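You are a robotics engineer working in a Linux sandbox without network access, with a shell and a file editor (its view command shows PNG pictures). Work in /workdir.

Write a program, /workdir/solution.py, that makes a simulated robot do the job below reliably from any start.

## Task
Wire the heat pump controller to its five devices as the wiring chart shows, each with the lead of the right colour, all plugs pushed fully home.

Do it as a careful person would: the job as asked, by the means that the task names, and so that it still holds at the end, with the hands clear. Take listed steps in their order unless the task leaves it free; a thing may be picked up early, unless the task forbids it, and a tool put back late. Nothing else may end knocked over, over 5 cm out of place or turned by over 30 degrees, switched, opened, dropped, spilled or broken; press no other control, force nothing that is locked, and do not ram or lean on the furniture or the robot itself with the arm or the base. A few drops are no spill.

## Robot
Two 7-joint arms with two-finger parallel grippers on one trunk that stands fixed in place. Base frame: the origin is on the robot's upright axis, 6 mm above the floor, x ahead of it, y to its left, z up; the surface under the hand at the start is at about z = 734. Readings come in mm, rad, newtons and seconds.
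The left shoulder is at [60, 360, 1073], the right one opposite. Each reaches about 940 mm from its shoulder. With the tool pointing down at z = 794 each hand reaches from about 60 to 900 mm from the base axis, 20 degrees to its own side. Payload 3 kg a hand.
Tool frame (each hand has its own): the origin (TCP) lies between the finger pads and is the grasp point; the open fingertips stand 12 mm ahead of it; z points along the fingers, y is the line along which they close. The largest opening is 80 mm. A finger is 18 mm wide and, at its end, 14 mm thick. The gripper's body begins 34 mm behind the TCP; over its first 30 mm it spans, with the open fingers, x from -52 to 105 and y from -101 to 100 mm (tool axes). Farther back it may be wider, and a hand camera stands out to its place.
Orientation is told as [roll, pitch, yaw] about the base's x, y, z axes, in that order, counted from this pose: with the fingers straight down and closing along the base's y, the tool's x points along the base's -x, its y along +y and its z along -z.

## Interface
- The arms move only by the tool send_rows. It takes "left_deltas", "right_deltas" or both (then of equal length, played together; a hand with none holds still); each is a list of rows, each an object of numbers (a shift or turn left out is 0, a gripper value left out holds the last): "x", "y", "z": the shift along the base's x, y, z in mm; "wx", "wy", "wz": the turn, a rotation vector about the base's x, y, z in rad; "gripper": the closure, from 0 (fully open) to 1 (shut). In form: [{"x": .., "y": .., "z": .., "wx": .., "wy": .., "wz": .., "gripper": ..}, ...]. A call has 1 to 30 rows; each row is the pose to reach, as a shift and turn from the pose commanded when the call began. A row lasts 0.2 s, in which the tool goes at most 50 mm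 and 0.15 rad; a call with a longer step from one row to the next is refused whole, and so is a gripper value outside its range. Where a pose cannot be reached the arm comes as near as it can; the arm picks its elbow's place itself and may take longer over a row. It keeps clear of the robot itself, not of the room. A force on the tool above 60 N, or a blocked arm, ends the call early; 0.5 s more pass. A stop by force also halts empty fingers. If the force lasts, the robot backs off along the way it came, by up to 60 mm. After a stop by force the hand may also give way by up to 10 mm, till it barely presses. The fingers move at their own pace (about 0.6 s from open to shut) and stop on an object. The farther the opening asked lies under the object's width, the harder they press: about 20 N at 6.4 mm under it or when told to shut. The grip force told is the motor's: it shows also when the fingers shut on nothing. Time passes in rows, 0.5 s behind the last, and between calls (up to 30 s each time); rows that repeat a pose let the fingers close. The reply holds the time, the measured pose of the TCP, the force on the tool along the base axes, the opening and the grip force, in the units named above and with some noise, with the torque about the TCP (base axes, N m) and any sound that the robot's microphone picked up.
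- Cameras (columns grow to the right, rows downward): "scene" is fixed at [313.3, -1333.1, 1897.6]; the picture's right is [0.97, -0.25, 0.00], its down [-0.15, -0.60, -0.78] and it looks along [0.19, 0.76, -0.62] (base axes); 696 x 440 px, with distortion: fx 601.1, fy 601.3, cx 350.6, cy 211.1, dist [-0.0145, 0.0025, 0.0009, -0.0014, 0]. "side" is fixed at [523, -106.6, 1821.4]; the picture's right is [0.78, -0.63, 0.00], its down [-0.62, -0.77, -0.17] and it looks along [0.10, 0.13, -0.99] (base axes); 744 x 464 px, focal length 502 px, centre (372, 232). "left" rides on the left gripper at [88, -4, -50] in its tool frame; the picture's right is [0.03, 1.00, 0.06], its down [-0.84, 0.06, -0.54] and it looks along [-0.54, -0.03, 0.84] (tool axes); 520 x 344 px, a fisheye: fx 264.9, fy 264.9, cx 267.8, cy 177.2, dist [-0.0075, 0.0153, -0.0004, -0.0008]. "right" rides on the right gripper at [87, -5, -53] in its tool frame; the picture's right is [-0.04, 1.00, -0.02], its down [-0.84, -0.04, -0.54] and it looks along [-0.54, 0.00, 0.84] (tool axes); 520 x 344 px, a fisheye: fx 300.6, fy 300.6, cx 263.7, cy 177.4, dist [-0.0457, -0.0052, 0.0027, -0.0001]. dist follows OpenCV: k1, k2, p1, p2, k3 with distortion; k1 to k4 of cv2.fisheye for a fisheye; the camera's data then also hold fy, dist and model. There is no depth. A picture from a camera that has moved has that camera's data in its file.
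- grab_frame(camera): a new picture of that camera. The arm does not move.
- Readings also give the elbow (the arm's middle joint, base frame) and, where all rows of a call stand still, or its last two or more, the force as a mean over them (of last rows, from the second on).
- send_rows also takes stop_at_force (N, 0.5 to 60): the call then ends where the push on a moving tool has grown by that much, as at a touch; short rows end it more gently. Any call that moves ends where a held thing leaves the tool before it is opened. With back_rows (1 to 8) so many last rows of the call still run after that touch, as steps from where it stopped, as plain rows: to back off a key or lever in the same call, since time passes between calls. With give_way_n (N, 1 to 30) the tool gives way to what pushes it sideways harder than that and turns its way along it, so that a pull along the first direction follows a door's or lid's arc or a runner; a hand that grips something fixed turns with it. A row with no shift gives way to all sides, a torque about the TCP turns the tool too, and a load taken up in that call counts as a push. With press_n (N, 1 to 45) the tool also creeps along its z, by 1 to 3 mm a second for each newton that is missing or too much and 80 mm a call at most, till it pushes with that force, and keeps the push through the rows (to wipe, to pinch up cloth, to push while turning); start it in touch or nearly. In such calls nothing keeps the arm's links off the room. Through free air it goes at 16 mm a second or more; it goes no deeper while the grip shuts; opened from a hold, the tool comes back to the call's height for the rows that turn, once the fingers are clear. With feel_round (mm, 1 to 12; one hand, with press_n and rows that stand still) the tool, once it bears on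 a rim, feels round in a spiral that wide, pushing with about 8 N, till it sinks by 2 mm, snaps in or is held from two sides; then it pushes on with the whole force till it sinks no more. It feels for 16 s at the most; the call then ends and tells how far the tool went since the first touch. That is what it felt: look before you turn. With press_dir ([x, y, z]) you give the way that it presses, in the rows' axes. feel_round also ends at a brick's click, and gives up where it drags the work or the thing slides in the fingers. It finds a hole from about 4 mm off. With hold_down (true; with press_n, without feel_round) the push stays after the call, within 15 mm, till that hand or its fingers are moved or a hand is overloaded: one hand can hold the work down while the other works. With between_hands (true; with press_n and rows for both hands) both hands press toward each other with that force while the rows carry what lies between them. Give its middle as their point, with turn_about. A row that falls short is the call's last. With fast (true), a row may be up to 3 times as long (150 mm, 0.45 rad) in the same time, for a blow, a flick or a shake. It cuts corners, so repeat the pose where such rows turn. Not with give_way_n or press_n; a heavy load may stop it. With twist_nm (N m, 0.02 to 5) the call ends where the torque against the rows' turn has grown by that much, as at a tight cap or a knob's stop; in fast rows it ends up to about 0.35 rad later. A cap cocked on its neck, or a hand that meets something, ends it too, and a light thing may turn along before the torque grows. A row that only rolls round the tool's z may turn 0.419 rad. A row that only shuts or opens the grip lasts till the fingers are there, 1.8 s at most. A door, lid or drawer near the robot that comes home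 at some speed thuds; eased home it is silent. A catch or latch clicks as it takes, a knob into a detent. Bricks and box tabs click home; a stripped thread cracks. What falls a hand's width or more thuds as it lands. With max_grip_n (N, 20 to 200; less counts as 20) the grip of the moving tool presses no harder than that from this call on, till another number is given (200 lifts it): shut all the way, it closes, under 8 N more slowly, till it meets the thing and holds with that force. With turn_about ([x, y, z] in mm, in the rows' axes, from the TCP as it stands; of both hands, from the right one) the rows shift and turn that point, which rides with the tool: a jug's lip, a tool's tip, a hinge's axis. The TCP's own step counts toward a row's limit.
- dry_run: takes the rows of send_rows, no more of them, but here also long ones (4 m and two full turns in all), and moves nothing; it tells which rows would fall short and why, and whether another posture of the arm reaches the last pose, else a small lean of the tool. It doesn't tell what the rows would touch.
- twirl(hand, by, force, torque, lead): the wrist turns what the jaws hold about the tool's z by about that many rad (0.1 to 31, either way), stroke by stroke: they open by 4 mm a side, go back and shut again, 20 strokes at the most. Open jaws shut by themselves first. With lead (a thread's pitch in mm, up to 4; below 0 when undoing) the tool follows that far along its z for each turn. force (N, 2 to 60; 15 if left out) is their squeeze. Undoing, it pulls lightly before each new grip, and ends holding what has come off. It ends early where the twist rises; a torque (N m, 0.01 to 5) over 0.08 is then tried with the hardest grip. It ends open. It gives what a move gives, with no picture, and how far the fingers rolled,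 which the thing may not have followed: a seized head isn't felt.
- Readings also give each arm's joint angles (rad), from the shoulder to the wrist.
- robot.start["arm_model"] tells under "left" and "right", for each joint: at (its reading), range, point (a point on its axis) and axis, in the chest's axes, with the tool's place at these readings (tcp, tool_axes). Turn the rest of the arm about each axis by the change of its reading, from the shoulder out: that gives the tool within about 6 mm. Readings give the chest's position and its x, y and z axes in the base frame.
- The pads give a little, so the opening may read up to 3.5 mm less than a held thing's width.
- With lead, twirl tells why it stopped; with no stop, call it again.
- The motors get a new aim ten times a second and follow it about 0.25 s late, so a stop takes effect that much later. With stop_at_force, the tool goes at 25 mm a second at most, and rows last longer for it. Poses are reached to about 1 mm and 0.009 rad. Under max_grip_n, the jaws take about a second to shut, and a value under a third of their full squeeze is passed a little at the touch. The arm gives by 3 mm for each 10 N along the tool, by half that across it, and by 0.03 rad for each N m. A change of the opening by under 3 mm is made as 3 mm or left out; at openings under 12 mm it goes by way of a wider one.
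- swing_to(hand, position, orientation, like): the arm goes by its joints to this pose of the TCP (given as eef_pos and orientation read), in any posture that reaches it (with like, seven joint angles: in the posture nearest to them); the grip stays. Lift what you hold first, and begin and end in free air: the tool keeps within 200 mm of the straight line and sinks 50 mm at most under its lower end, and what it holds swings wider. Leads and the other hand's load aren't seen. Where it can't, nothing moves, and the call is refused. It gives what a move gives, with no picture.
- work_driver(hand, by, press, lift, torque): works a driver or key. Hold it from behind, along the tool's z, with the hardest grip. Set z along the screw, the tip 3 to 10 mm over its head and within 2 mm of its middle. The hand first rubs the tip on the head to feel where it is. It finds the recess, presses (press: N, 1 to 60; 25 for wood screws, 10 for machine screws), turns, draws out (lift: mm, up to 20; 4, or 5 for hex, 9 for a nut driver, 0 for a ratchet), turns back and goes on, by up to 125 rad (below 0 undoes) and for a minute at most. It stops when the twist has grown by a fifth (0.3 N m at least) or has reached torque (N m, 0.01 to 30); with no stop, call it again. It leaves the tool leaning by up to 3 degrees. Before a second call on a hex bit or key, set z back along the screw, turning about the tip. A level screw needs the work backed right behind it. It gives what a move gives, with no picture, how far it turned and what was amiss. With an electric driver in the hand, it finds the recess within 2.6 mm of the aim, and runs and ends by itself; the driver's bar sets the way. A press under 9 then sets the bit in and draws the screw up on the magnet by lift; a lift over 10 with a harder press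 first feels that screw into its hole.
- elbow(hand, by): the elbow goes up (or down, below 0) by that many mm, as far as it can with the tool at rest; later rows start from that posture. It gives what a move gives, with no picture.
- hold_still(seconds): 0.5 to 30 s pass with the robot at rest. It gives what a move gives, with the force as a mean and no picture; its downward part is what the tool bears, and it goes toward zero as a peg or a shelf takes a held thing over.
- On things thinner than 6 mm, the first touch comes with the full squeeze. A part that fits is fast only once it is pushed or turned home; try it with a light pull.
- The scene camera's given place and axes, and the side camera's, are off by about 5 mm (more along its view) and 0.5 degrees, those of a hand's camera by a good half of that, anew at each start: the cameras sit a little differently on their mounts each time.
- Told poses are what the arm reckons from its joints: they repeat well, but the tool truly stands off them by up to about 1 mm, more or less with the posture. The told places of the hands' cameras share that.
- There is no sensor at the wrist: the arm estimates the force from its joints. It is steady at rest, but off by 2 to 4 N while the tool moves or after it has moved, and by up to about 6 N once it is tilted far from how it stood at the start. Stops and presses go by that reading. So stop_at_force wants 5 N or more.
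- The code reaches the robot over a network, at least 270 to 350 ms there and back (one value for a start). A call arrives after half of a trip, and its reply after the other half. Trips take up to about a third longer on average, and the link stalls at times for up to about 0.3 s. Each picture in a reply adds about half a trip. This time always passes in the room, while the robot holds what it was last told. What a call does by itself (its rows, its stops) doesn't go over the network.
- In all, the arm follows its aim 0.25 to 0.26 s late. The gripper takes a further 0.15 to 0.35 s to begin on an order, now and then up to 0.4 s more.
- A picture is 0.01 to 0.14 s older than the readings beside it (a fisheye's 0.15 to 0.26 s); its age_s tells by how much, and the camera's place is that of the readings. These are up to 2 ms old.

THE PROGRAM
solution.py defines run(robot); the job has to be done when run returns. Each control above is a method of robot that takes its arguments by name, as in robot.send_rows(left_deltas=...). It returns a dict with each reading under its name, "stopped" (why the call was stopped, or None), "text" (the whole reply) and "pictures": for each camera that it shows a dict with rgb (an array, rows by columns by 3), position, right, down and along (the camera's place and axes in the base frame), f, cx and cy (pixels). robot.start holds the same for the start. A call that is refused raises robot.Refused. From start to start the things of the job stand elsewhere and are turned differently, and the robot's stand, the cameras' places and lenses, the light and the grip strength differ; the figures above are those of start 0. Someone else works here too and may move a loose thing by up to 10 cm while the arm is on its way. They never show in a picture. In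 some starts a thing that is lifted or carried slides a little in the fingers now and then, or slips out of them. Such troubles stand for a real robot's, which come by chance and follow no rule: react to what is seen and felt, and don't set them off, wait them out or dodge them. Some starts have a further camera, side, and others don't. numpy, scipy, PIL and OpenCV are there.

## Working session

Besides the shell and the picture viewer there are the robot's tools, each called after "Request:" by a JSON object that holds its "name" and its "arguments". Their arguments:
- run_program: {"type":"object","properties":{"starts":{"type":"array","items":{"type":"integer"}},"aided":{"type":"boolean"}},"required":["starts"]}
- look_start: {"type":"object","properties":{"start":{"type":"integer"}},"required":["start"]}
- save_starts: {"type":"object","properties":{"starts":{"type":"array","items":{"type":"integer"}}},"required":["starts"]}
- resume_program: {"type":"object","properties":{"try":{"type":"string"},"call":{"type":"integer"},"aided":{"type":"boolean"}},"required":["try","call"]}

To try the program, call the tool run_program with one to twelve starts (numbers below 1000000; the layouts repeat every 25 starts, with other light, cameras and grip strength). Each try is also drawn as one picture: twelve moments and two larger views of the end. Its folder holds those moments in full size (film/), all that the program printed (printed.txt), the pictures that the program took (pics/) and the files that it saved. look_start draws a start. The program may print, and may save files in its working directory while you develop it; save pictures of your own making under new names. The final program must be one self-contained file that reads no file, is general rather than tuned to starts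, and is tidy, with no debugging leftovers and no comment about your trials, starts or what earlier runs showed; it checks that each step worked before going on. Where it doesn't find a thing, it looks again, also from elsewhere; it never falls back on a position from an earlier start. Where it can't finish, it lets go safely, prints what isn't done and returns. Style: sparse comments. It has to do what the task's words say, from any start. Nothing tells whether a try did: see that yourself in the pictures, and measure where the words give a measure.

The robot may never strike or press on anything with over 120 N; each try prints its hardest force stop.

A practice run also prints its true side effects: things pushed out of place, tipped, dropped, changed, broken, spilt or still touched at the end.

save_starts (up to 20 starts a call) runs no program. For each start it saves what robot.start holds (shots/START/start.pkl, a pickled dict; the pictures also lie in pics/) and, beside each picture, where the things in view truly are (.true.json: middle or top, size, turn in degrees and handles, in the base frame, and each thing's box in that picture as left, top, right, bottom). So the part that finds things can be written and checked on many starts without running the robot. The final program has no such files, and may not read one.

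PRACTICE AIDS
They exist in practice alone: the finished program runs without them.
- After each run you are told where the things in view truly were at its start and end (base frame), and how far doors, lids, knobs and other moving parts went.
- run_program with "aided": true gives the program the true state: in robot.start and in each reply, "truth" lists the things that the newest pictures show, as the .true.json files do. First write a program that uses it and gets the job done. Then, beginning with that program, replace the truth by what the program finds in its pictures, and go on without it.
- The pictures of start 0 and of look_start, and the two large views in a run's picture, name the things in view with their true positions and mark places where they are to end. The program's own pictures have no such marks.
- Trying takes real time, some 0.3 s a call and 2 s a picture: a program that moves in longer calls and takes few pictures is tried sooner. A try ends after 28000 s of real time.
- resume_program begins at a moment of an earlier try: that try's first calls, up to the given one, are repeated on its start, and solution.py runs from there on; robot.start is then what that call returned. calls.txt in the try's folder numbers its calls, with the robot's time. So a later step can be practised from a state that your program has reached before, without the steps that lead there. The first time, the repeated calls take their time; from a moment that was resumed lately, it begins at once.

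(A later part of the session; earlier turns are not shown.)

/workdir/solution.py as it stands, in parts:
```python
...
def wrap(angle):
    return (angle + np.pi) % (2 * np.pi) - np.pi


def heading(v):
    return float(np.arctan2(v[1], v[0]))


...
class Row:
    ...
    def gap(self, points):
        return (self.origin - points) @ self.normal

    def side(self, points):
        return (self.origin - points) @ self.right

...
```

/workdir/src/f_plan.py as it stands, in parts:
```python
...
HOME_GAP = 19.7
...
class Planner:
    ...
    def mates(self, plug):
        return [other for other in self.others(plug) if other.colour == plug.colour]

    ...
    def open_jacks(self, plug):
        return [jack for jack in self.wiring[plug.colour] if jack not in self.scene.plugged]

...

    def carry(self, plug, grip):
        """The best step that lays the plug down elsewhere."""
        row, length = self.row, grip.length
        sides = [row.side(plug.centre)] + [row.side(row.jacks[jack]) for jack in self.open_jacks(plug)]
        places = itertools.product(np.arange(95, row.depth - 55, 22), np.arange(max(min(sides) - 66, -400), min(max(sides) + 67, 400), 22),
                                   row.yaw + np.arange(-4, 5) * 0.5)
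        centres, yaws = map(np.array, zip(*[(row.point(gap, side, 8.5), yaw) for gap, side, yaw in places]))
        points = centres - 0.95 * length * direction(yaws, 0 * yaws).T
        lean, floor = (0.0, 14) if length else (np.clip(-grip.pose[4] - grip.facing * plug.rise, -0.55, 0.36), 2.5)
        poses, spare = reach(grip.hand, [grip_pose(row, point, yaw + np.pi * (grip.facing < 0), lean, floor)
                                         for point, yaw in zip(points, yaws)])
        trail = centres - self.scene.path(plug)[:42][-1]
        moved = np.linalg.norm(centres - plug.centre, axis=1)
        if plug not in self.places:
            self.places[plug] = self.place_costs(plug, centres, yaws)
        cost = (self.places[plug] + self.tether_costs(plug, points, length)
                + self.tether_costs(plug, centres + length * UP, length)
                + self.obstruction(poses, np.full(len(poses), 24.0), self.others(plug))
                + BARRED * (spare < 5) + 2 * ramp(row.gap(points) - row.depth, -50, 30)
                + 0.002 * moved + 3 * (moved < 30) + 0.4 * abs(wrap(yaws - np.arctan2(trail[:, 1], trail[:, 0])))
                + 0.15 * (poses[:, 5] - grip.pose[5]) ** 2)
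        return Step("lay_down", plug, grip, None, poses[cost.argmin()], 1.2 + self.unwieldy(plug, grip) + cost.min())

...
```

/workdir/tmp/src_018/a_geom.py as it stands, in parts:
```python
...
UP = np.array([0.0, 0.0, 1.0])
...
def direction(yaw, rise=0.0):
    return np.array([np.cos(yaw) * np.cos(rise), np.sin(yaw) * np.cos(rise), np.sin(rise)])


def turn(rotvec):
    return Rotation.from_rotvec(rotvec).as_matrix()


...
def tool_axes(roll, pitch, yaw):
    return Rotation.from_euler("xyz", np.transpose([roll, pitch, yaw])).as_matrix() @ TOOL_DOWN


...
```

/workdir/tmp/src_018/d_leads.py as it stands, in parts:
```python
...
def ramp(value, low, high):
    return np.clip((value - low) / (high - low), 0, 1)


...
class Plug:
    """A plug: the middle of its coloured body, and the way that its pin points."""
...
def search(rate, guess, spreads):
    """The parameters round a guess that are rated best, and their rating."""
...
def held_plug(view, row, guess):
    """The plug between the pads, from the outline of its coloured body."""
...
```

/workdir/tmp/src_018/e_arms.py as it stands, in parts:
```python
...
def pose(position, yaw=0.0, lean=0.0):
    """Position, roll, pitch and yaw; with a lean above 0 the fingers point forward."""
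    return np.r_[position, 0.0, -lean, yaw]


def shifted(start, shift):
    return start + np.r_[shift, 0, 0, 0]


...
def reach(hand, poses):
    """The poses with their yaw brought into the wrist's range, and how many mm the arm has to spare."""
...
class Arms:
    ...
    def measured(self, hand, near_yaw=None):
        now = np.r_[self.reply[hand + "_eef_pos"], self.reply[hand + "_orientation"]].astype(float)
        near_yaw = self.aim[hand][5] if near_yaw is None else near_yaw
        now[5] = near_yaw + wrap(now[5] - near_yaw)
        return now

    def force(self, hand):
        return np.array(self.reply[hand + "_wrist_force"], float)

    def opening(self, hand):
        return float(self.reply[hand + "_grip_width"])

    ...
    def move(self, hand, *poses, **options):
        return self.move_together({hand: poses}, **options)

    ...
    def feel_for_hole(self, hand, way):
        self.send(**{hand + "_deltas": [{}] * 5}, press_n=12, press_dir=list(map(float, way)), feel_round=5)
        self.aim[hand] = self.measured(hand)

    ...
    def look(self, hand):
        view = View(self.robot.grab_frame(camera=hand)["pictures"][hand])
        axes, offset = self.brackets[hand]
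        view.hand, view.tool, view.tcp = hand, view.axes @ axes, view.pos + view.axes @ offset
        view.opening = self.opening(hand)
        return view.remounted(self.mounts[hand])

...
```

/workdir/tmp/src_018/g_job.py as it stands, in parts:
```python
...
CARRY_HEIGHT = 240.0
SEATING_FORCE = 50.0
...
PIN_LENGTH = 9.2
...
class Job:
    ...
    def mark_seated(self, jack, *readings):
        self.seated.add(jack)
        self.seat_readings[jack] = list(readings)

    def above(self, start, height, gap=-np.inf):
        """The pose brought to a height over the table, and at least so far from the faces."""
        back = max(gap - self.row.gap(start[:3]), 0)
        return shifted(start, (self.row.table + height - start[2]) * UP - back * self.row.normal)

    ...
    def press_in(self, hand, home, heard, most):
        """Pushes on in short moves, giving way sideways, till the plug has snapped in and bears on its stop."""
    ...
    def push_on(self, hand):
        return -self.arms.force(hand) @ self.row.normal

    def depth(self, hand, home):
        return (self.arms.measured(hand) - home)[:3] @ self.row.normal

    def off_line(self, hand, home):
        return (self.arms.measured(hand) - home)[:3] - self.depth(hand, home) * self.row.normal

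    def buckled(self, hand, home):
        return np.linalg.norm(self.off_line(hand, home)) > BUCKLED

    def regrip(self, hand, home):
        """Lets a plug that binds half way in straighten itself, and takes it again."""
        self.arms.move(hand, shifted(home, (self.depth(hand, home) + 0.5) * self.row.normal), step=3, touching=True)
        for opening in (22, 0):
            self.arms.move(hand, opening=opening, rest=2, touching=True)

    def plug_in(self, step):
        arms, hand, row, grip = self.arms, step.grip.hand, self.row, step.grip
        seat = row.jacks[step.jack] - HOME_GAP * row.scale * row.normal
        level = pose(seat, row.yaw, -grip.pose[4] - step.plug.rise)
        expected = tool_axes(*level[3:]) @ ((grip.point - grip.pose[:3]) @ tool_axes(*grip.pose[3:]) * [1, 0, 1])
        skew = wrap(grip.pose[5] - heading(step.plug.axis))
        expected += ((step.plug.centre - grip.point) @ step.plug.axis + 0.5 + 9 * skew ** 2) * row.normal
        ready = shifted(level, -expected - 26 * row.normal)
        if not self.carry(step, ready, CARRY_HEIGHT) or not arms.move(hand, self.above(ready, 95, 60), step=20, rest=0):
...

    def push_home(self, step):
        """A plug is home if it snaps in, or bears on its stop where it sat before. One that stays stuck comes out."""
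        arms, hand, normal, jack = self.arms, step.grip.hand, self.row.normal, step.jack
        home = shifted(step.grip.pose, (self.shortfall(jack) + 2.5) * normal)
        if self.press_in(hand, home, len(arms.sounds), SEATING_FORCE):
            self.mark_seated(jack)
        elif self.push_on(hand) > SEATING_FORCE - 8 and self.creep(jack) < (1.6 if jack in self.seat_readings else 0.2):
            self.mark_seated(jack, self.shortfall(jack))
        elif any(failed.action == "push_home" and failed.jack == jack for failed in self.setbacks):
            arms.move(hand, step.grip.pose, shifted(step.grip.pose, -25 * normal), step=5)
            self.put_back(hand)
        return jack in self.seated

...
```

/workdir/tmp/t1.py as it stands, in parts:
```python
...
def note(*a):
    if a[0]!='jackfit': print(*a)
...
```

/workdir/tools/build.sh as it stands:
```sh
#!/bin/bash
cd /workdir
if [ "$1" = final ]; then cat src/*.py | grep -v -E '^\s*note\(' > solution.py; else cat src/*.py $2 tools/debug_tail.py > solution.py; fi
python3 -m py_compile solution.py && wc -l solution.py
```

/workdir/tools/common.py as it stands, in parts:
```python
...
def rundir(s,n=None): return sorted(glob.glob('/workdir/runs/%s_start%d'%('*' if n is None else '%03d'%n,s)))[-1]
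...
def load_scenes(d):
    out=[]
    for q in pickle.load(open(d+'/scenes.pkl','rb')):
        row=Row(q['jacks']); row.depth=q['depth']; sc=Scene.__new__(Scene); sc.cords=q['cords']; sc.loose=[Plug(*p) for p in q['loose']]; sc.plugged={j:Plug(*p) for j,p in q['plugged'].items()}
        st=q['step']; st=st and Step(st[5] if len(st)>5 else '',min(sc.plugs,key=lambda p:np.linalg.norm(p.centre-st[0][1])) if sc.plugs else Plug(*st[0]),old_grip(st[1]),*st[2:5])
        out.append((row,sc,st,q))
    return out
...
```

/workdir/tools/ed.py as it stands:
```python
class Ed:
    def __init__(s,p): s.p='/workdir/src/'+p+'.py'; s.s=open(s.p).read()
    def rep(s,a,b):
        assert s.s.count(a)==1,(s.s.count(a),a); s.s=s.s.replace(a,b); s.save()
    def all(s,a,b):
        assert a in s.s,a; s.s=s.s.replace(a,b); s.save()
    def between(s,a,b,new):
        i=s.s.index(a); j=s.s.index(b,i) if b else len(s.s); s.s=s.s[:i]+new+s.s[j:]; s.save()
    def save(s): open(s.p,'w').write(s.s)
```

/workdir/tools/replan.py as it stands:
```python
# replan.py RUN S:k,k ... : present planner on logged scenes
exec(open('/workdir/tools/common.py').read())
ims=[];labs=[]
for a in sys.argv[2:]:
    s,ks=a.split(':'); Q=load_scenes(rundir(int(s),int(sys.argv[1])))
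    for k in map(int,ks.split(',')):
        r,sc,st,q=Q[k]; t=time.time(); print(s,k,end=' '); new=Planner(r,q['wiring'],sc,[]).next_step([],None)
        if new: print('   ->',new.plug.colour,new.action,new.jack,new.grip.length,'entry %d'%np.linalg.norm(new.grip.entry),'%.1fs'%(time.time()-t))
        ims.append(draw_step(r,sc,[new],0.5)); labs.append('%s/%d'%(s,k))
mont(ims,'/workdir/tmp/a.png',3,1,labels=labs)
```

View /workdir/tmp/a.png

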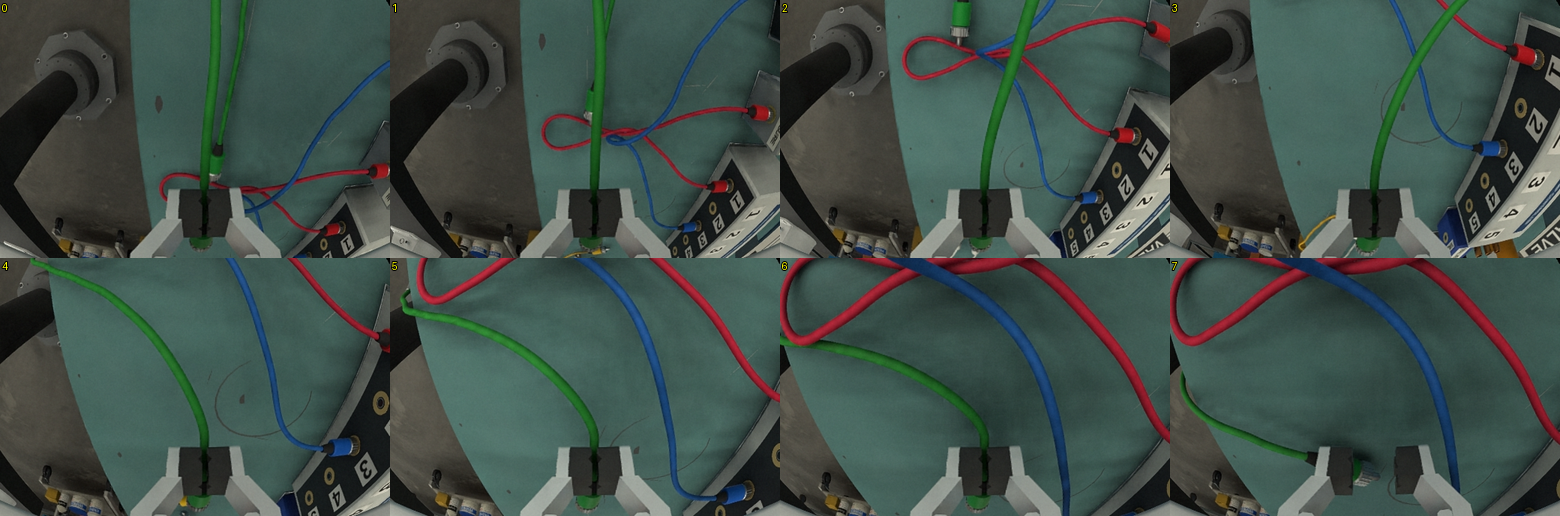

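```bash
cd /workdir; tools/build.sh debug; sed -n 40,80p tools/common.py; cat > tools/loose2.py <<'E'
# lay_downs of wholly loose leads
exec(open('/workdir/tools/common.py').read())
ims=[];labs=[];n=0
for d in sorted(sum([glob.glob('runs/%03d_start*'%int(a)) for a in sys.argv[1:]],[])):
    Q=load_scenes(d); n+=1
    for i,(row,sc,st,q) in enumerate(Q[:-1]):
        if st and st.action=='lay_down' and not any(j in sc.plugged for j in q['wiring'][st.plug.colour]):
            c=st.plug.colour; P=lambda p:'(%d,%d,%d)'%(row.gap(p.centre),row.side(p.centre),np.degrees(wrap(heading(p.axis)-row.yaw)))
            m=[p for p in sc.loose if p.colour==c and np.linalg.norm(p.centre-st.plug.centre)>1]
            print(d[6:],i,c[0],'L%d'%st.grip.length,P(st.plug),'mate',*map(P,m),'to (%d,%d)'%(row.gap(st.target[:3]),row.side(st.target[:3])),'->',*[P(p) for p in Q[i+1][1].loose if p.colour==c])
print(n,'runs')
E
python3 tools/loose2.py 13 14 15 16 18
```

```text
1594 solution.py
    out=[]
    for t in tr:
        if t['name'].endswith(' plug'):
            d=direction(np.radians(t['yaw']+90)); out.append(Plug(t['name'].split()[0],np.array(t['centre'])-4.5*d,d,t['tilt']))
    return out
def draw_map(row,clouds,plugs=(),k=1.0,extra=()):
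    W,H=int(1000*k),int(520*k); im=np.full((H,W,3),70,np.uint8)
    P=lambda p:(int((500-row.side(p))*k),int((30+row.gap(p))*k)); Z=lambda p:(int((500-row.side(p))*k),int((510-(p[2]-row.table))*k))
    cv2.line(im,(0,int(30*k)),(W,int(30*k)),(0,0,0)); cv2.line(im,(0,int(510*k)),(W,int(510*k)),(0,0,0))
    for j in row.jacks: cv2.circle(im,P(j),5,(200,160,0),1)
    for c,pts in clouds.items():
        col=PAL[COLOURS.index(c)]
        for p in pts:
            cv2.circle(im,P(p),1,tuple(col*(0.6+0.4*min(1,(p[2]-row.table)/30))),-1); cv2.circle(im,Z(p),1,tuple(col),-1)
    for p in plugs:
        col=tuple(PAL[COLOURS.index(p.colour)])
        cv2.line(im,P(p.centre-6*p.axis),P(p.centre+12*p.axis),col,int(11*k)); cv2.line(im,P(p.centre-20*p.axis),P(p.centre+29*p.axis),(0,0,0),2)
    for p in extra: cv2.circle(im,P(p),1,(255,0,255),-1)
    return im
def draw_step(row,scene,steps,k=0.52):
    im=draw_map(row,scene.cords,scene.plugs,k)[:int(350*k)].copy()
    P=lambda p:(int((500-row.side(p))*k),int((30+row.gap(p))*k))
    for st in steps:
        if st is None: continue
        for q,col in ((st.grip.pose,(255,0,255)),(st.target,(0,255,255))):
            if q is None: continue
            R=tool_axes(*q[3:]); w=st.grip.opening/2
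            for sg in (1,-1): cv2.polylines(im,[np.int32([P(q[:3]+R@[x,sg*y,8]) for x,y in ((-9,w),(9,w),(9,w+14),(-9,w+14))])],True,col)
            cv2.line(im,P(q[:3]),P(q[:3]+R@[25,0,0]),col)
        cv2.line(im,P(st.grip.point),P(row.jacks[st.jack] if st.jack is not None else st.target[:3]),(120,160,160))
    return im
def load_scenes(d):
    out=[]
    for q in pickle.load(open(d+'/scenes.pkl','rb')):
        row=Row(q['jacks']); row.depth=q['depth']; sc=Scene.__new__(Scene); sc.cords=q['cords']; sc.loose=[Plug(*p) for p in q['loose']]; sc.plugged={j:Plug(*p) for j,p in q['plugged'].items()}
        st=q['step']; st=st and Step(st[5] if len(st)>5 else '',min(sc.plugs,key=lambda p:np.linalg.norm(p.centre-st[0][1])) if sc.plugs else Plug(*st[0]),old_grip(st[1]),*st[2:5])
        out.append((row,sc,st,q))
    return out
def read_light(path):
    if os.path.exists(path+'.light') and os.path.getmtime(path+'.light')>os.path.getmtime(path): return pickle.load(open(path+'.light','rb'))
    f=open(path,'rb'); out=[]
13_start1 5 g L38 (191,195,-79) mate (177,200,-80) to (141,68) -> (210,182,-149) (149,36,-101)
13_start10 4 r L98 (60,139,-84) mate (56,98,-47) to (198,297) -> (107,243,-33) (60,102,-32)
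13_start11 3 w L38 (141,-199,95) mate (157,-179,81) to (101,-253) -> (118,-218,114) (138,-211,107)
13_start11 4 w L38 (118,-218,114) mate (138,-211,107) to (123,-162) -> (204,-150,143) (142,-124,110)
13_start11 6 b L62 (58,-185,95) mate (32,-119,98) to (114,-305) -> (71,-225,93) (144,-249,120)
13_start11 13 g L50 (170,240,-158) mate (160,228,-142) to (119,340) -> (151,303,-132) (133,298,-115)
13_start11 14 g L50 (151,303,-132) mate (133,298,-115) to (141,406) -> (171,372,-137) (155,363,-118)
13_start11 15 g L44 (155,363,-118) mate (171,372,-137) to (121,356) -> (152,322,-133) (135,316,-105)
13_start11 16 g L44 (152,322,-133) mate (135,316,-105) to (121,422) -> (148,389,-131) (130,383,-103)
13_start11 17 g L44 (130,383,-103) mate (148,389,-131) to (121,356) -> (151,323,-138) (134,316,-106)
13_start11 18 g L62 (151,323,-138) mate (134,316,-106) to (114,438) -> (149,388,-136) (132,382,-103)
13_start11 19 g L62 (132,382,-103) mate (149,388,-136) to (114,350) -> (149,297,-134) (132,292,-101)
13_start11 20 g L38 (149,297,-134) mate (132,292,-101) to (123,395) -> (150,369,-139) (131,363,-105)
13_start11 22 g L38 (131,363,-105) mate (150,369,-140) to (123,329) -> (151,299,-141) (134,293,-104)
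13_start11 23 g L38 (151,299,-141) mate (134,293,-104) to (123,395) -> (150,371,-144) (132,363,-105)
13_start11 24 g L38 (132,363,-105) mate (150,371,-144) to (123,329) -> (151,300,-144) (133,293,-104)
13_start11 25 g L50 (133,293,-104) mate (151,300,-144) to (120,388) -> (129,337,-111) (112,340,-78)
13_start11 26 g L38 (112,340,-78) mate (129,337,-111) to (141,420) -> (151,381,-114) (133,384,-78)
13_start11 27 g L38 (133,384,-78) mate (151,381,-114) to (119,464) -> (130,423,-115) (111,427,-78)
13_start11 28 g L38 (111,427,-78) mate (130,423,-115) to (141,376) -> (151,338,-116) (133,341,-79)
13_start11 33 g L38 (133,341,-78) mate (151,338,-116) to (119,420) -> (129,381,-116) (110,384,-78)
13_start11 34 g L38 (110,384,-78) mate (129,381,-116) to (141,464) -> (151,425,-115) (132,428,-78)
13_start11 35 g L38 (132,428,-78) mate (151,425,-115) to (141,376) -> (152,338,-115) (133,341,-77)
13_start11 36 g L38 (133,341,-77) mate (152,338,-115) to (119,420) -> (129,381,-114) (110,384,-76)
13_start11 37 g L62 (110,384,-76) mate (129,381,-114) to (143,487) -> (150,423,-111) (132,427,-77)
13_start11 38 g L62 (132,427,-77) mate (150,423,-111) to (148,522) -> (121,462,-80) (108,475,-47)
13_start12 7 b L32 (128,-52,125) mate (40,-12,111) to (119,-38) -> (118,-4,94) (35,5,93)
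13_start2 3 y L38 (195,-44,-83) mate (178,-37,-92) to (141,-284) -> (141,-317,-104) (164,-56,137)
13_start3 4 b L74 (115,-64,74) mate (72,-74,76) to (143,-3) -> (165,66,129) (29,-39,-6)
13_start3 9 g L38 (183,140,-56) mate (113,181,-40) to (158,-46) -> (134,-76,-49) (84,164,32)
13_start3 16 y L32 (115,6,-112) mate (108,-19,-120) to (126,58) -> (136,26,-121) (109,-15,-118)
13_start4 1 g L38 (211,194,-76) mate (180,215,-94) to (158,173) -> (131,139,-44) (96,168,-39)
13_start4 3 r L38 (86,43,-96) mate (58,4,-153) to (123,53) -> (143,17,-114) (60,1,-147)
13_start4 8 b L44 (115,-153,88) mate (64,-130,93) to (119,-41) -> (118,0,74) (27,-112,58)
13_start5 3 b L38 (90,-131,109) mate (75,-88,120) to (123,-98) -> (71,-88,117) (76,-130,102)
13_start5 6 b L110 (74,-130,102) mate (71,-88,116) to (195,-151) -> (34,-137,11) (96,-151,-26)
13_start5 7 r L74 (81,5,-118) mate (81,-27,-111) to (143,9) -> (149,-67,-111) (114,-85,-97)
13_start5 10 b L110 (33,-141,4) mate (96,-151,-26) to (173,-163) -> (115,-69,23) (92,-150,-7)
13_start6 4 b L86 (35,-88,58) mate (17,-109,51) to (188,26) -> (113,67,21) (41,-45,-18)
13_start7 7 b L44 (105,-12,118) mate (51,3,120) to (121,15) -> (128,58,102) (41,39,83)
13_start8 0 g L38 (202,272,-108) mate (191,256,-123) to (119,333) -> (183,280,-107) (117,293,-73)
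13_start8 1 w L62 (186,-99,97) mate (160,-123,122) to (114,-89) -> (152,-112,133) (134,-41,134)
13_start8 3 r L38 (90,64,-126) mate (54,38,-126) to (167,162) -> (193,128,-126) (53,38,-69)
13_start8 10 y L38 (169,18,-111) mate (148,20,-104) to (119,-20) -> (151,-5,-145) (118,-54,-94)
13_start9 1 y L32 (201,-118,-73) mate (174,-91,-82) to (133,34) -> (171,-73,-74) (103,-2,-22)
14_start0 1 y L0 (221,-96,-123) mate (176,-122,-119) to (116,-245) -> (115,-248,-54) (83,-141,-37)
14_start0 5 b L32 (28,-193,-1) mate (12,-162,27) to (143,-54) -> (137,-19,74) (8,-158,19)
14_start0 17 w L62 (42,-86,-49) mate (125,-92,-125) to (143,-153) -> (118,-184,-40) (121,-98,-96)
14_start0 18 w L38 (121,-98,-96) mate (118,-184,-40) to (175,-57) -> (131,-172,-26) (137,-54,-4)
14_start10 3 r L62 (59,96,-54) mate (62,136,-86) to (170,255) -> (139,201,-52) (97,191,-65)
14_start10 7 b L74 (34,10,26) mate (42,-108,23) to (178,-77) -> (42,-108,23) (34,10,26)
14_start11 3 w L38 (141,-199,95) mate (157,-179,82) to (119,-257) -> (117,-217,90) (149,-205,95)
14_start11 5 b L0 (53,-202,112) mate (32,-120,99) to (119,-219) -> (114,-205,116) (30,-129,97)
14_start11 6 b L38 (114,-205,116) mate (30,-129,97) to (123,-304) -> (138,-262,130) (31,-130,95)
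14_start13 3 r L62 (107,62,-98) mate (64,55,-97) to (121,165) -> (132,103,-88) (56,38,-90)
14_start13 24 b L0 (81,-117,123) mate (15,-126,65) to (162,-71) -> (163,-67,115) (16,-42,56)
14_start14 2 r L86 (84,121,-34) mate (90,103,-59) to (183,165) -> (134,97,-52) (88,103,-62)
14_start14 5 b L50 (95,-71,103) mate (57,-90,128) to (119,-48) -> (139,-2,107) (44,-19,94)
14_start14 10 g L62 (77,171,-86) mate to (121,47) -> (114,-12,-87) (124,164,-127)
14_start15 8 b L0 (47,-111,111) mate (106,-81,96) to (141,3) -> (148,8,107) (108,-68,95)
14_start16 3 r L38 (91,36,-101) mate (49,24,-104) to (123,91) -> (150,54,-115) (49,21,-95)
14_start16 9 b L0 (82,-50,133) mate (69,-15,123) to (140,62) -> (83,-49,133) (66,-12,119)
14_start16 11 b L0 (83,-49,132) mate (65,-12,119) to (138,60) -> (140,65,115) (95,43,65)
14_start18 2 r L38 (122,59,-120) mate (83,38,-117) to (123,245) -> (243,190,-172) (87,38,-105)
14_start18 6 b L110 (96,-134,58) mate (45,-113,101) to (195,-134) -> (121,-53,32) (20,-118,41)
14_start18 7 b L32 (121,-53,32) mate (20,-118,41) to (177,-78) -> (158,-55,45) (21,-116,37)
14_start19 9 g L38 (171,186,-113) mate to (123,87) -> (139,53,-109) (151,157,-102)
14_start7 2 y L38 (217,-85,-74) mate (152,-59,-42) to (158,-171) -> (134,-194,-37) (106,-74,3)
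15_start45 1 y L62 (217,-151,-77) mate (158,-149,-71) to (170,1) -> (170,-80,-81) (136,-51,-46)
15_start45 5 b L50 (91,-44,98) mate (47,-38,96) to (119,-65) -> (141,-22,118) (45,-34,106)
15_start45 11 g L38 (171,195,-59) mate (133,218,-61) to (158,85) -> (143,56,-52) (59,182,-4)
15_start47 1 r L44 (75,89,-116) mate (50,-11,-98) to (121,171) -> (81,95,-63) (117,122,-77)
15_start47 5 b L98 (42,-91,103) mate (7,-188,95) to (189,-59) -> (163,21,85) (20,-130,3)
15_start48 5 y L110 (194,21,-87) mate (147,15,-79) to (173,149) -> (132,38,-32) (142,13,-72)
15_start48 7 b L44 (114,-137,83) mate (89,-121,96) to (121,-197) -> (139,-157,112) (88,-117,110)
15_start49 1 w L62 (199,-188,97) mate (180,-212,115) to (114,-111) -> (211,-112,160) (138,-53,104)
15_start49 5 g L44 (187,194,-77) mate (163,208,-86) to (139,266) -> (156,203,-84) (115,227,-55)
15_start49 24 w L98 (28,85,0) mate to (198,52) -> (74,-22,-15)
15_start49 26 w L98 (46,48,64) mate to (189,-26) -> (141,54,84) (57,-64,1)
15_start51 6 w L44 (154,-255,90) mate (175,-226,63) to (139,-246) -> (118,-207,71) (181,-172,84)
15_start52 3 y L38 (195,-45,-84) mate (178,-38,-94) to (158,-259) -> (139,-290,-61) (174,-41,-35)
15_start53 2 b L74 (114,-65,74) mate (71,-75,75) to (121,-69) -> (130,10,47) (53,-51,47)
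15_start53 5 g L62 (189,141,-53) mate (119,178,-43) to (170,104) -> (138,50,-52) (64,165,2)
15_start53 7 y L38 (85,-191,-119) mate (31,-214,-111) to (119,-209) -> (113,-246,-89) (35,-225,-59)
15_start54 2 r L44 (86,42,-100) mate (68,15,-166) to (121,124) -> (144,78,-119) (75,37,-149)
15_start54 6 b L38 (114,-154,87) mate (64,-129,95) to (119,-256) -> (128,-201,100) (65,-160,95)
15_start55 2 r L0 (85,-25,-118) mate (86,29,-131) to (140,-49) -> (148,-28,-93) (116,-22,-73)
15_start55 5 b L0 (88,-138,105) mate (72,-85,116) to (119,-177) -> (118,-176,116) (72,-95,114)
15_start56 4 y L44 (172,-16,-60) mate (133,4,-61) to (139,-56) -> (115,-89,-56) (107,13,-70)
15_start56 8 b L74 (35,-88,60) mate (28,-120,60) to (200,-77) -> (131,-16,127) (24,-91,33)
15_start58 0 g L38 (202,273,-107) mate (190,257,-122) to (119,333) -> (180,289,-108) (117,293,-77)
15_start58 2 r L0 (91,64,-123) mate (55,39,-121) to (183,130) -> (183,125,-117) (45,41,-69)
15_start58 8 y L0 (170,18,-109) mate (148,20,-104) to (117,-246) -> (114,-251,-49) (90,-59,19)
15_start59 1 y L38 (200,-116,-75) mate (174,-90,-80) to (136,26) -> (160,-105,-72) (94,6,-11)
15_start59 5 b L44 (117,-134,82) mate (71,-151,124) to (119,0) -> (114,41,59) (56,-133,27)
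15_start59 13 g L86 (181,183,-121) mate (165,243,-86) to (127,151) -> (204,222,-170) (190,86,-135)
16_start59 1 y L38 (200,-116,-74) mate (174,-90,-80) to (158,26) -> (175,-79,-65) (126,-7,-43)
16_start59 5 g L86 (181,183,-123) mate (165,243,-85) to (122,312) -> (187,240,-121) (97,226,-100)
16_start59 8 y L74 (187,-105,-4) mate (174,-89,38) to (187,-47) -> (115,-56,-6) (159,-91,35)
16_start60 3 r L86 (65,98,-52) mate (47,128,-68) to (144,245) -> (174,167,-118) (62,187,-52)
16_start60 5 b L50 (144,-66,64) mate (70,-106,57) to (164,-171) -> (137,-109,61) (78,-118,59)
16_start61 3 b L0 (55,-204,113) mate (36,-114,112) to (140,39) -> (130,51,99) (17,-131,-24)
16_start61 7 w L98 (140,-201,97) mate (156,-179,83) to (189,-147) -> (154,-80,52) (150,-180,81)
16_start61 15 b L98 (46,10,16) mate (60,24,19) to (167,-12) -> (61,27,8) (145,31,5)
16_start62 4 r L0 (89,78,-104) mate (26,70,-102) to (116,94) -> (117,95,-91) (29,65,-91)
16_start63 2 r L98 (107,62,-99) mate (64,56,-97) to (123,287) -> (124,186,-99) (68,161,-53)
16_start63 5 b L0 (80,-117,122) mate (16,-129,65) to (161,-183) -> (176,-165,119) (13,-40,66)
16_start64 2 r L86 (85,120,-32) mate (91,103,-58) to (161,121) -> (112,54,-52) (87,102,-64)
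16_start64 4 b L0 (56,-97,133) mate (94,-70,102) to (140,-7) -> (101,-2,81) (141,-2,115)
16_start64 7 g L62 (122,168,-89) mate (77,171,-88) to (143,179) -> (140,117,-84) (56,146,-57)
16_start65 2 g L38 (212,276,-155) mate (193,199,-83) to (141,333) -> (92,274,-37) (133,289,-76)
16_start65 10 g L74 (133,289,-78) mate (92,274,-38) to (200,286) -> (131,256,2) (103,267,-1)
16_start65 11 g L38 (131,256,2) mate (103,267,-1) to (153,319) -> (110,317,23) (100,262,-11)
16_start66 3 r L38 (92,36,-102) mate (49,24,-103) to (123,134) -> (50,22,-98) (159,91,-122)
16_start66 10 b L0 (82,-50,136) mate (70,-15,127) to (116,259) -> (122,259,97) (90,56,-135)
16_start67 2 w L110 (232,-151,85) mate (222,-187,102) to (190,-250) -> (178,-152,76) (195,-178,76)
16_start67 5 b L50 (28,-102,44) mate (111,-90,61) to (142,-40) -> (140,9,89) (114,-87,37)
16_start68 2 r L38 (122,59,-116) mate (84,38,-116) to (123,246) -> (246,190,-175) (88,36,-100)
16_start68 5 y L98 (187,-30,-104) mate (131,-34,-84) to (167,-43) -> (195,-123,-120) (66,-48,-42)
16_start68 7 y L98 (36,-376,-76) mate (109,-81,73) to (198,-311) -> (113,-85,46) (149,-391,-88)
16_start68 9 b L110 (97,-133,61) mate (46,-113,99) to (168,-17) -> (132,86,30) (68,-221,-7)
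16_start68 10 b L38 (132,86,30) mate (68,-221,-7) to (163,73) -> (157,110,42) (76,-241,-30)
16_start69 7 g L38 (171,170,-112) mate (150,152,-105) to (123,109) -> (200,86,-127) (141,74,-110)
16_start74 1 w L62 (203,-185,97) mate (182,-208,114) to (114,-111) -> (228,-145,162) (139,-55,110)
16_start74 6 g L50 (188,195,-79) mate (172,204,-90) to (142,270) -> (161,202,-85) (115,228,-53)
18_start100 5 b L86 (17,-194,53) mate (20,-149,71) to (161,-152) -> (107,-83,61) (37,-134,34)
18_start101 5 g L38 (193,194,-81) mate (179,198,-83) to (141,68) ->
18_start101 7 w L86 (142,-237,95) mate (173,-213,83) to (161,-284) -> (217,-251,176) (184,-146,66)
18_start102 4 y L38 (196,-45,-84) mate (179,-38,-92) to (163,-99) -> (151,-122,-66) (178,-39,-94)
18_start103 1 y L74 (31,-212,-97) mate (74,-205,-97) to (200,-37) -> (84,-204,-69) (131,-22,-20)
18_start103 8 g L98 (184,138,-49) mate (113,181,-40) to (189,111) -> (107,181,-23) (136,46,-25)
18_start104 3 r L0 (53,-5,-148) mate (86,43,-94) to (140,80) -> (192,91,-121) (104,-3,-110)
18_start104 6 b L44 (115,-154,90) mate (64,-130,94) to (121,49) -> (124,98,111) (56,-140,-54)
18_start105 2 r L0 (83,-26,-113) mate (85,24,-131) to (140,-50) -> (137,-47,-118) (167,2,-150)
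18_start105 6 b L44 (89,-134,107) mate (73,-85,116) to (121,-84) -> (96,-38,68) (47,-29,81)
18_start106 4 b L74 (35,-88,59) mate (18,-110,51) to (178,-99) -> (121,-42,38) (53,-96,5)
18_start106 8 y L98 (172,-15,-61) mate (133,4,-61) to (189,8) -> (158,-50,-30) (119,8,-44)
18_start107 6 b L0 (103,-11,119) mate (50,6,115) to (140,-52) -> (147,-42,120) (54,27,112)
18_start120 5 b L0 (91,-44,97) mate (48,-38,95) to (140,-42) -> (140,-38,117) (46,-31,115)
18_start120 8 g L38 (171,195,-58) mate (132,218,-59) to (158,173) -> (132,217,-50) (139,147,-37)
18_start122 2 r L0 (76,86,-120) mate (50,4,-91) to (138,130) -> (144,120,-143) (49,43,-107)
18_start122 5 b L122 (5,-148,80) mate (41,-97,84) to (179,-114) -> (92,-40,39) (9,-152,11)
18_start123 7 b L44 (115,-136,90) mate (88,-121,97) to (143,-174) -> (161,-134,111) (89,-115,102)
18_start123 11 y L38 (191,-11,-130) mate (137,-36,-115) to (141,-143) -> (156,-109,-111) (135,-122,-92)
60 runs
```

```bash
cd /workdir && cat > tools/ins.py <<'E'
# ins.py RUN S.. : per insertion in-hand, feel offset, and final off-line
import sys,re,glob
for s in sys.argv[2:]:
    out=[]
    for l in open('runs/%03d_start%s/out.txt'%(int(sys.argv[1]),s)):
        m=re.search(r'STEP (\d+) .* loose \d+ (\w)\w+ .* (left|right) plug_in (\d)',l)
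        if m: out.append(['%s/%s %s %s%s'%(s,m[1],m[2],m[3][0].upper(),m[4])]); continue
        if 'STEP' in l: out.append([]); continue
        if not out or not out[-1]: continue
        sq=lambda t:' '.join('%.1f'%float(x) for x in re.findall(r'-?[\d.]+',t))
        if 'inhand' in l: m=re.search(r'inhand (\S+) (\[.*?\]) (\S+)',l); out[-1].append('| h%s[%s]%s'%(m[1],sq(m[2]),m[3]))
        elif 'missed' in l: out[-1].append('miss '+sq(l.split('missed')[1]))
        elif 'went since' in l: out[-1].append('feel['+sq(l.split('touch:')[-1].split(']')[0])+']')
        elif 'stopped' in l: out[-1].append('STOP:'+l.split('stopped')[1][20:70])
        elif 'regrip' in l: out[-1].append('regrip')
        elif re.search(r' at \S+ force',l):
            m=re.search(r'at (\S+) force (\S+) (\[.*?\]) (\[.*\])',l); t='@%s:%.0f%s[%s]'%(m[1],float(m[2]),'*'*('snap' in m[3]),sq(m[4]))
            if out[-1][-1][0]=='@' and out[-1][-2][0]=='@': out[-1][-1]=t
            else: out[-1].append(t)
    print('\n'.join(' '.join(o) for o in out if o))
E
python3 tools/ins.py 18 100 104 123
```

```text
100/0 y R9 | h0.87[2.1 0.8 -0.5]-3.0 miss 1.7 -15.6 -5.4 4.5 feel[1.1 -0.6 2.7] @-6.6:12[-0.0 0.0] @-1.3:46*[0.5 -0.3]
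100/1 w R6 | h0.69[-5.2 0.6 2.0]-2.7 miss 1.3 -15.9 -7.5 5.5 feel[0.5 -0.2 -0.1] @-7.5:5[0.0 0.0] @-1.7:28*[0.2 0.5]
100/2 r L1 | h0.77[3.1 0.3 -0.3]-0.2 @-6.0:7[-0.4 0.3] @0.9:31*[0.3 0.5]
100/3 g L3 | h0.80[1.1 0.1 -0.2]-2.2 @-6.5:8[-0.5 0.4] @0.6:31*[-0.0 0.4]
100/4 r L2 | h0.75[4.0 0.2 -0.8]-0.9 @-6.0:7[-0.1 -0.1] @1.0:30*[-0.1 0.3]
100/6 b R4 | h0.92[-1.8 0.9 -0.1]-5.7 @-6.9:12[0.1 1.8] @-2.9:38[-0.7 2.6] regrip @-3.1:0[-0.7 2.1] @-2.6:50[-0.8 2.7] | h0.92[-1.0 0.9 -0.5]-5.4 @-6.2:11[-0.2 1.6] @-2.0:45[-0.3 2.2] regrip @-2.1:2[-0.6 1.5] @-1.7:52[-0.7 2.0] | h0.91[-1.1 0.9 -0.8]-5.0 miss 2.2 -12.9 -3.9 4.7 feel[3.1 -1.7 2.3] @-4.4:-0[-0.0 0.0] @-2.0:38[-0.1 0.3] regrip @-2.2:-0[0.2 -0.5] @-1.7:51[0.1 0.0]
100/7 b R4 | h0.88[-0.2 0.7 -0.7]-2.1 @-5.9:10[0.2 0.6] @1.9:28*[-0.8 0.7]
100/10 b L0 | h0.74[0.7 0.0 0.5]6.6 miss 1.2 -11.4 -0.5 -2.6 feel[0.4 -0.4 0.8] @-7.2:7[-0.0 0.0] @-5.0:37[0.4 -0.9] regrip @-5.1:-2[0.4 -1.3] @-4.0:48[0.9 -1.1] | h0.79[0.4 0.1 -0.6]0.4 miss 0.9 -14.2 2.2 3.2 feel[1.0 2.5 -0.4] @-7.6:-0[0.0 0.0] @-0.8:35*[-0.7 0.5]
100/11 w R7 | h0.60[1.5 0.8 1.3]-0.9 miss 1.5 -12.0 -2.7 3.5 feel[1.4 -2.6 2.2] @-6.5:4[-0.0 0.0] @-1.7:49*[0.9 0.0]
100/13 y R5 | h0.93[-0.8 1.0 -0.4]-3.4 @-5.9:8[-0.3 0.3] @1.4:41*[-0.8 -0.1]
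100/15 g R8 | h0.81[0.2 1.3 -0.9]-7.7 @-6.0:7[-0.6 0.1] @1.8:47*[-0.9 -0.4]
104/0 y R9 | h0.86[4.3 0.2 -0.8]0.3 @-4.2:4[-0.1 -0.2] @1.9:26*[-0.2 -0.2]
104/1 g L3 | h0.76[2.1 0.8 0.9]-0.8 @-4.9:5[-0.6 -0.3] @2.4:21*[-0.2 -1.0]
104/2 w R7 | h0.72[0.4 0.0 -0.2]0.3 @-4.4:5[-0.5 0.1] @2.0:22*[-0.1 0.3]
104/4 r L2 | h0.88[0.2 0.4 -1.5]-3.4 @-6.0:8[-0.3 1.3] @0.7:25*[-0.1 1.8]
104/5 r L1 | h0.78[2.2 0.5 0.1]-3.8 @-5.1:6[0.2 0.8] @0.2:28*[0.2 0.4]
104/7 b R4 | h0.78[4.2 0.3 1.8]8.4 @-5.7:10[0.1 -2.6] @-3.4:8[-0.1 -4.8] | h0.76[3.8 0.4 1.6]7.0 @-5.5:6[0.2 -2.3] @-3.0:9[0.3 -4.1] | h0.75[3.3 0.3 1.2]4.2 miss -1.0 -23.0 -3.3 3.5 feel[4.1 1.6 -8.4] @-5.8:4[0.0 0.0] @-4.7:39[-0.1 -0.2] regrip @-4.1:1[-0.2 -0.5] @-1.0:50[-1.0 0.7]
104/8 b L0 | h0.86[-1.8 0.7 1.2]-1.7 @-4.9:5[-0.1 -0.1] @0.6:16*[-0.0 -0.1]
104/9 y R5 | h0.89[0.3 0.7 0.9]0.3 @-4.9:6[0.5 -0.2] @1.9:23*[0.4 -0.4]
104/11 w R6 | h0.77[1.8 0.4 0.5]0.5 @-4.5:4[0.2 0.1] @1.9:23*[0.3 0.0]
104/12 g R8 | h0.64[3.4 0.1 -0.4]7.7 @-4.9:6[0.3 -1.4] @1.3:44[0.6 -2.2] regrip @1.2:1[0.3 -2.2] @3.2:25*[0.2 -1.9]
104/14 b L4 | h0.86[-1.1 0.6 1.2]1.5 @-6.1:5[-0.3 -1.4] @1.1:24*[-0.1 -2.1]
123/0 w R7 | h0.81[0.1 0.3 1.2]-0.3 @-5.2:7[-0.2 -0.7] @0.7:25*[-0.4 -0.4]
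123/1 g R8 | h0.80[1.6 0.2 -0.0]-1.2 @-4.8:4[0.0 -0.3] @1.7:23*[-0.1 -0.3]
123/2 r L1 | h0.76[3.2 -0.3 -0.8]7.0 @-5.7:8[-0.7 -1.2] @7.0:31[-0.4 -2.2]
123/6 r L2 | h0.88[1.5 -0.0 0.6]2.9 @-5.9:7[-0.4 -1.7] @1.2:32*[0.1 -2.1]
123/8 b R4 | h0.91[1.1 0.5 -1.4]-4.4 @-4.0:4[-0.1 1.7] @1.4:25*[0.4 1.1]
123/10 w R6 | h0.75[4.8 0.4 -0.5]-2.6 @-3.9:0[0.3 -0.4] @4.3:22*[0.2 0.9]
123/13 b L0 | h0.84[-0.3 -0.0 0.6]-0.4 @-5.7:5[-0.1 -0.7] @0.6:23*[-0.2 -0.7]
123/14 g L3 | h0.83[1.7 -0.1 -0.9]1.9 @-5.2:3[-0.4 -0.8] @4.0:28*[-0.1 -0.2]
123/15 y L5 | h0.89[2.0 -0.0 0.1]3.8 @-5.3:5[-0.3 -1.8] @2.4:24*[-0.1 -1.9]
123/16 y R9 | h0.85[-0.5 0.6 -1.9]2.3 @-5.1:4[0.3 -0.8] @1.3:25*[0.4 -0.4]
```

```bash
cd /workdir && cat > tools/tiltstat.py <<'E'
import sys,re,glob,numpy as np
R=[]
for f in sum([glob.glob('runs/%03d_start*/out.txt'%int(a)) for a in sys.argv[1:]],[]):
    for step in open(f).read().split('STEP')[1:]:
        parts=step.split('inhand')
        if len(parts)<2: continue
        p=parts[1]; m=re.match(r' (\S+) (\[.*?\]) (\S+)',p)
        if ' at ' not in p: continue
        lean=float(re.search(r'lean (\S+)',step)[1])-float(re.search(r'rise (\S+)',step)[1])
        R.append((float(m[3]),'missed' in p,'regrip' in p,'snap' not in p,lean))
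R=np.array(R)
for a,b in ((-20,-6),(-6,-4),(-4,-2),(-2,0),(0,2),(2,4),(4,6),(6,20)):
    q=R[(R[:,0]>=a)&(R[:,0]<b)]; print(a,b,len(q),'miss,regrip,nosnap',q[:,1:4].sum(0),'lean',q[:,4].mean().round(2))
E
python3 tools/tiltstat.py 16 18
```

```text
-20 -6 3 miss,regrip,nosnap [0. 1. 1.] lean 0.23
-6 -4 15 miss,regrip,nosnap [3. 3. 2.] lean 0.2
-4 -2 27 miss,regrip,nosnap [6. 3. 1.] lean 0.19
-2 0 112 miss,regrip,nosnap [3. 1. 0.] lean 0.2
0 2 57 miss,regrip,nosnap [3. 2. 0.] lean 0.22
2 4 20 miss,regrip,nosnap [3. 0. 0.] lean 0.2
4 6 4 miss,regrip,nosnap [1. 1. 0.] lean 0.18
6 20 4 miss,regrip,nosnap [1. 2. 3.] lean 0.22
```

```bash
cd /workdir && python3 - <<'E'
exec(open('/workdir/tools/ed.py').read())
e=Ed('g_job')
e.between('    def plug_in(self, step):','    def push_home(self, step):','''    def line_up(self, hand, level, expected, seen, trust):
        """The pose that has the held plug home, and that pose shifted to bring a tilted plug's pin onto the jack."""
        offset = seen.centre - self.arms.measured(hand)[:3] - expected
        held = expected + offset * np.minimum(trust * (1 + 0.5 * ramp(abs(offset), 2, 4)), 1)
        marked, lean = ramp(abs(seen.axis[2]), 0.03, 0.07), -level[4]
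        rise = seen.axis[2] * min(trust * (1 + 0.4 * marked), 1)
        leeway = min(lean - 0.14, (reach(hand, shifted(level, -held))[1][0] - 8) / 220)
        tilt = np.clip(rise * marked, lean - 0.45, max(leeway, 0))
        home = pose(level[:3] - turn(-tilt * self.row.right) @ held, level[5], lean - tilt)
        return home, shifted(home, (0.9 - 28 * (rise - tilt)) * UP)

    def insert(self, hand, home, aimed):
        """Brings the pin into the jack, by feel if it meets the rim, and presses. Tells whether it snapped in."""
        arms, normal, heard = self.arms, self.row.normal, len(self.arms.sounds)
        arms.move(hand, shifted(aimed, -16 * normal), step=5)
        arms.move(hand, shifted(aimed, -6 * normal), shifted(home, -3.5 * normal), step=2.5, touching=True)
        entered = self.depth(hand, home) + PIN_LENGTH
        if self.push_on(hand) > 7 and entered < 2.2 and "snap" not in arms.sounds[heard:]:
            note('    missed', entered, arms.force(hand))
            arms.move(hand, shifted(aimed, (entered - PIN_LENGTH - 2) * normal), step=4)
            arms.feel_for_hole(hand, normal)
            home = shifted(home, self.off_line(hand, home))
        if self.press_in(hand, home, heard, 36):
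            return True
        if self.buckled(hand, home) or not 3.5 - PIN_LENGTH < self.depth(hand, home) < 6:
            return False
        note('    regrip')
        self.regrip(hand, home)
        return self.press_in(hand, home, heard, SEATING_FORCE)

    def plug_in(self, step):
        """A plug that slides in the fingers part way in is left standing there, to be pushed home next."""
        arms, hand, row, grip, plug = self.arms, step.grip.hand, self.row, step.grip, step.plug
        level = pose(row.jacks[step.jack] - HOME_GAP * row.scale * row.normal, row.yaw, -grip.pose[4] - plug.rise)
        expected = tool_axes(*level[3:]) @ ((grip.point - grip.pose[:3]) @ tool_axes(*grip.pose[3:]) * [1, 0, 1])
        skew = wrap(grip.pose[5] - heading(plug.axis))
        expected += ((plug.centre - grip.point) @ plug.axis + 0.5 + 9 * skew ** 2) * row.normal
        ready = shifted(level, -expected - 26 * row.normal)
        if not (self.carry(step, ready, CARRY_HEIGHT) and arms.move(hand, self.above(ready, 95, 60), step=20, rest=0)):
            return False
        doubts = sum(failed.plug.colour == plug.colour and failed.action == "plug_in" for failed in self.setbacks)
        for trust in (0.6, 1.0, 0.0):
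            if not arms.move(hand, ready, step=10, rest=2) or arms.opening(hand) < 10:
                return False
            guess = Plug(plug.colour, arms.measured(hand)[:3] + expected, row.normal)
            seen = held_plug(arms.look(hand), row, guess)
            note('inhand %.2f' % seen.score, (seen.centre - guess.centre) @ np.c_[row.normal, -row.right, UP], np.degrees(seen.axis[2]).round(1), arms.force(hand))
            if seen.score < 0.5 - 0.04 * doubts or (seen.centre - guess.centre) @ row.normal > 9 + 2 * doubts:
                return False
            home, aimed = self.line_up(hand, level, expected, seen, trust * (seen.score > 0.6))
            if self.insert(hand, home, aimed):
                self.mark_seated(step.jack)
                return True
            if self.depth(hand, home) > 6:
                if self.push_on(hand) > 10:
                    return True
                break
        arms.move(hand, shifted(home, -14 * row.normal), ready, step=10)
        return False

''')
e=Ed('f_plan')
e.rep('''                + 0.15 * (poses[:, 5] - grip.pose[5]) ** 2)
''','''                + 0.15 * (poses[:, 5] - grip.pose[5]) ** 2 + self.unruly(plug) * np.maximum(moved - 50, 0))
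''')
e.rep('''    def carry(self, plug, grip):''','''    def unruly(self, plug):
        """A cost for each mm that a wholly loose lead is bent out of its lie: it may flip over the table's edge."""
        mate = (self.mates(plug) or [plug])[0]
        exposed = ramp(self.row.depth - self.row.gap(mate.centre), 130, 80)
        return (len(self.open_jacks(plug)) == 2) * (0.006 + 0.025 * exposed)

    def carry(self, plug, grip):''')
E
python3 tools/replan.py 18 101:5,7 102:4 123:11; python3 tools/replan.py 16 68:2 74:1 69:7 > /dev/null; python3 tools/replan.py 18 101:5,7 123:11 >/dev/null
```

```text
101 5 options gL32:4.0/5.3 gL38:4.5/0.2 yP0.4/1.3 wP0.5/1.6 wP1.9/2.1
   -> green lay_down None 38.0 entry 0 1.6s
101 7 options wL86:2.1/1.5 wL62:2.8/2.0
   -> white lay_down None 86.0 entry 0 0.8s
102 4 options gP0.8/6.3 bP0.8/2.5 bL44:3.6/3.9 yL38:3.4/1.7 yL32:9.7/11.9 wP2.1/6.7
   -> yellow lay_down None 38.0 entry 0 1.5s
123 11 options gH308:6.9/8.1 bP4.6/13.3 yP6.2/8.6 yP11.7/8.1
   -> yellow plug_in 5 0.0 entry 0 2.7s
```

View /workdir/tmp/a.png

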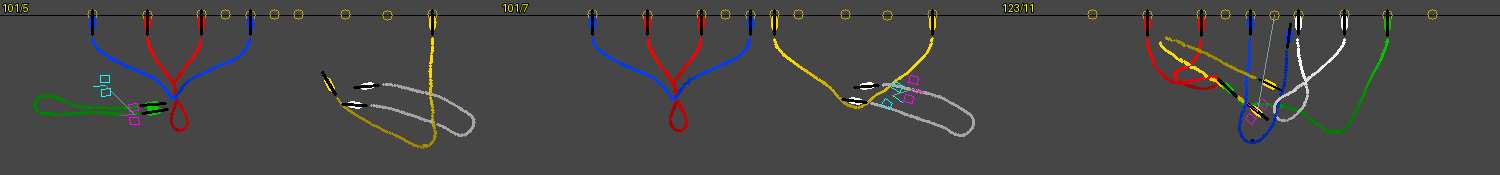

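```bash
cd /workdir && cat > tmp/t2.py <<'E'
exec(open('/workdir/tools/common.py').read())
row=load_scenes(rundir(100,18))[0][0]; j=Job.__new__(Job); j.row=row
level=pose(row.jacks[1]-20*row.normal,row.yaw,0.26); ex=np.array([2,0,-6.]); ready=shifted(level,-ex-26*row.normal)
class A:
    def measured(s,h): return ready
j.arms=A()
for r in (-0.12,0.0,0.02,0.12):
    seen=Plug('red',ready[:3]+ex,direction(row.yaw,r)); home,aimed=j.line_up('left',level,ex,seen,0.6)
    R=tool_axes(*home[3:])@tool_axes(*ready[3:]).T
    print(r,home[4],(R@seen.axis)[2].round(3),home[:3]+R@ex-level[:3],aimed[2]-home[2])
E
python3 tmp/t2.py; tools/build.sh debug; cp -r src tmp/src_020
```

```text
-0.12 -0.36055825412269227 -0.019 [0. 0. 0.] 0.8999999999999773
0.0 -0.26 0.0 [0. 0. 0.] 0.8999999999999773
0.02 -0.26 0.02 [0. 0. 0.] 0.5640223995519591
0.12 -0.15944174587730775 0.019 [0. 0. 0.] 0.8999999999999773
1613 solution.py
```

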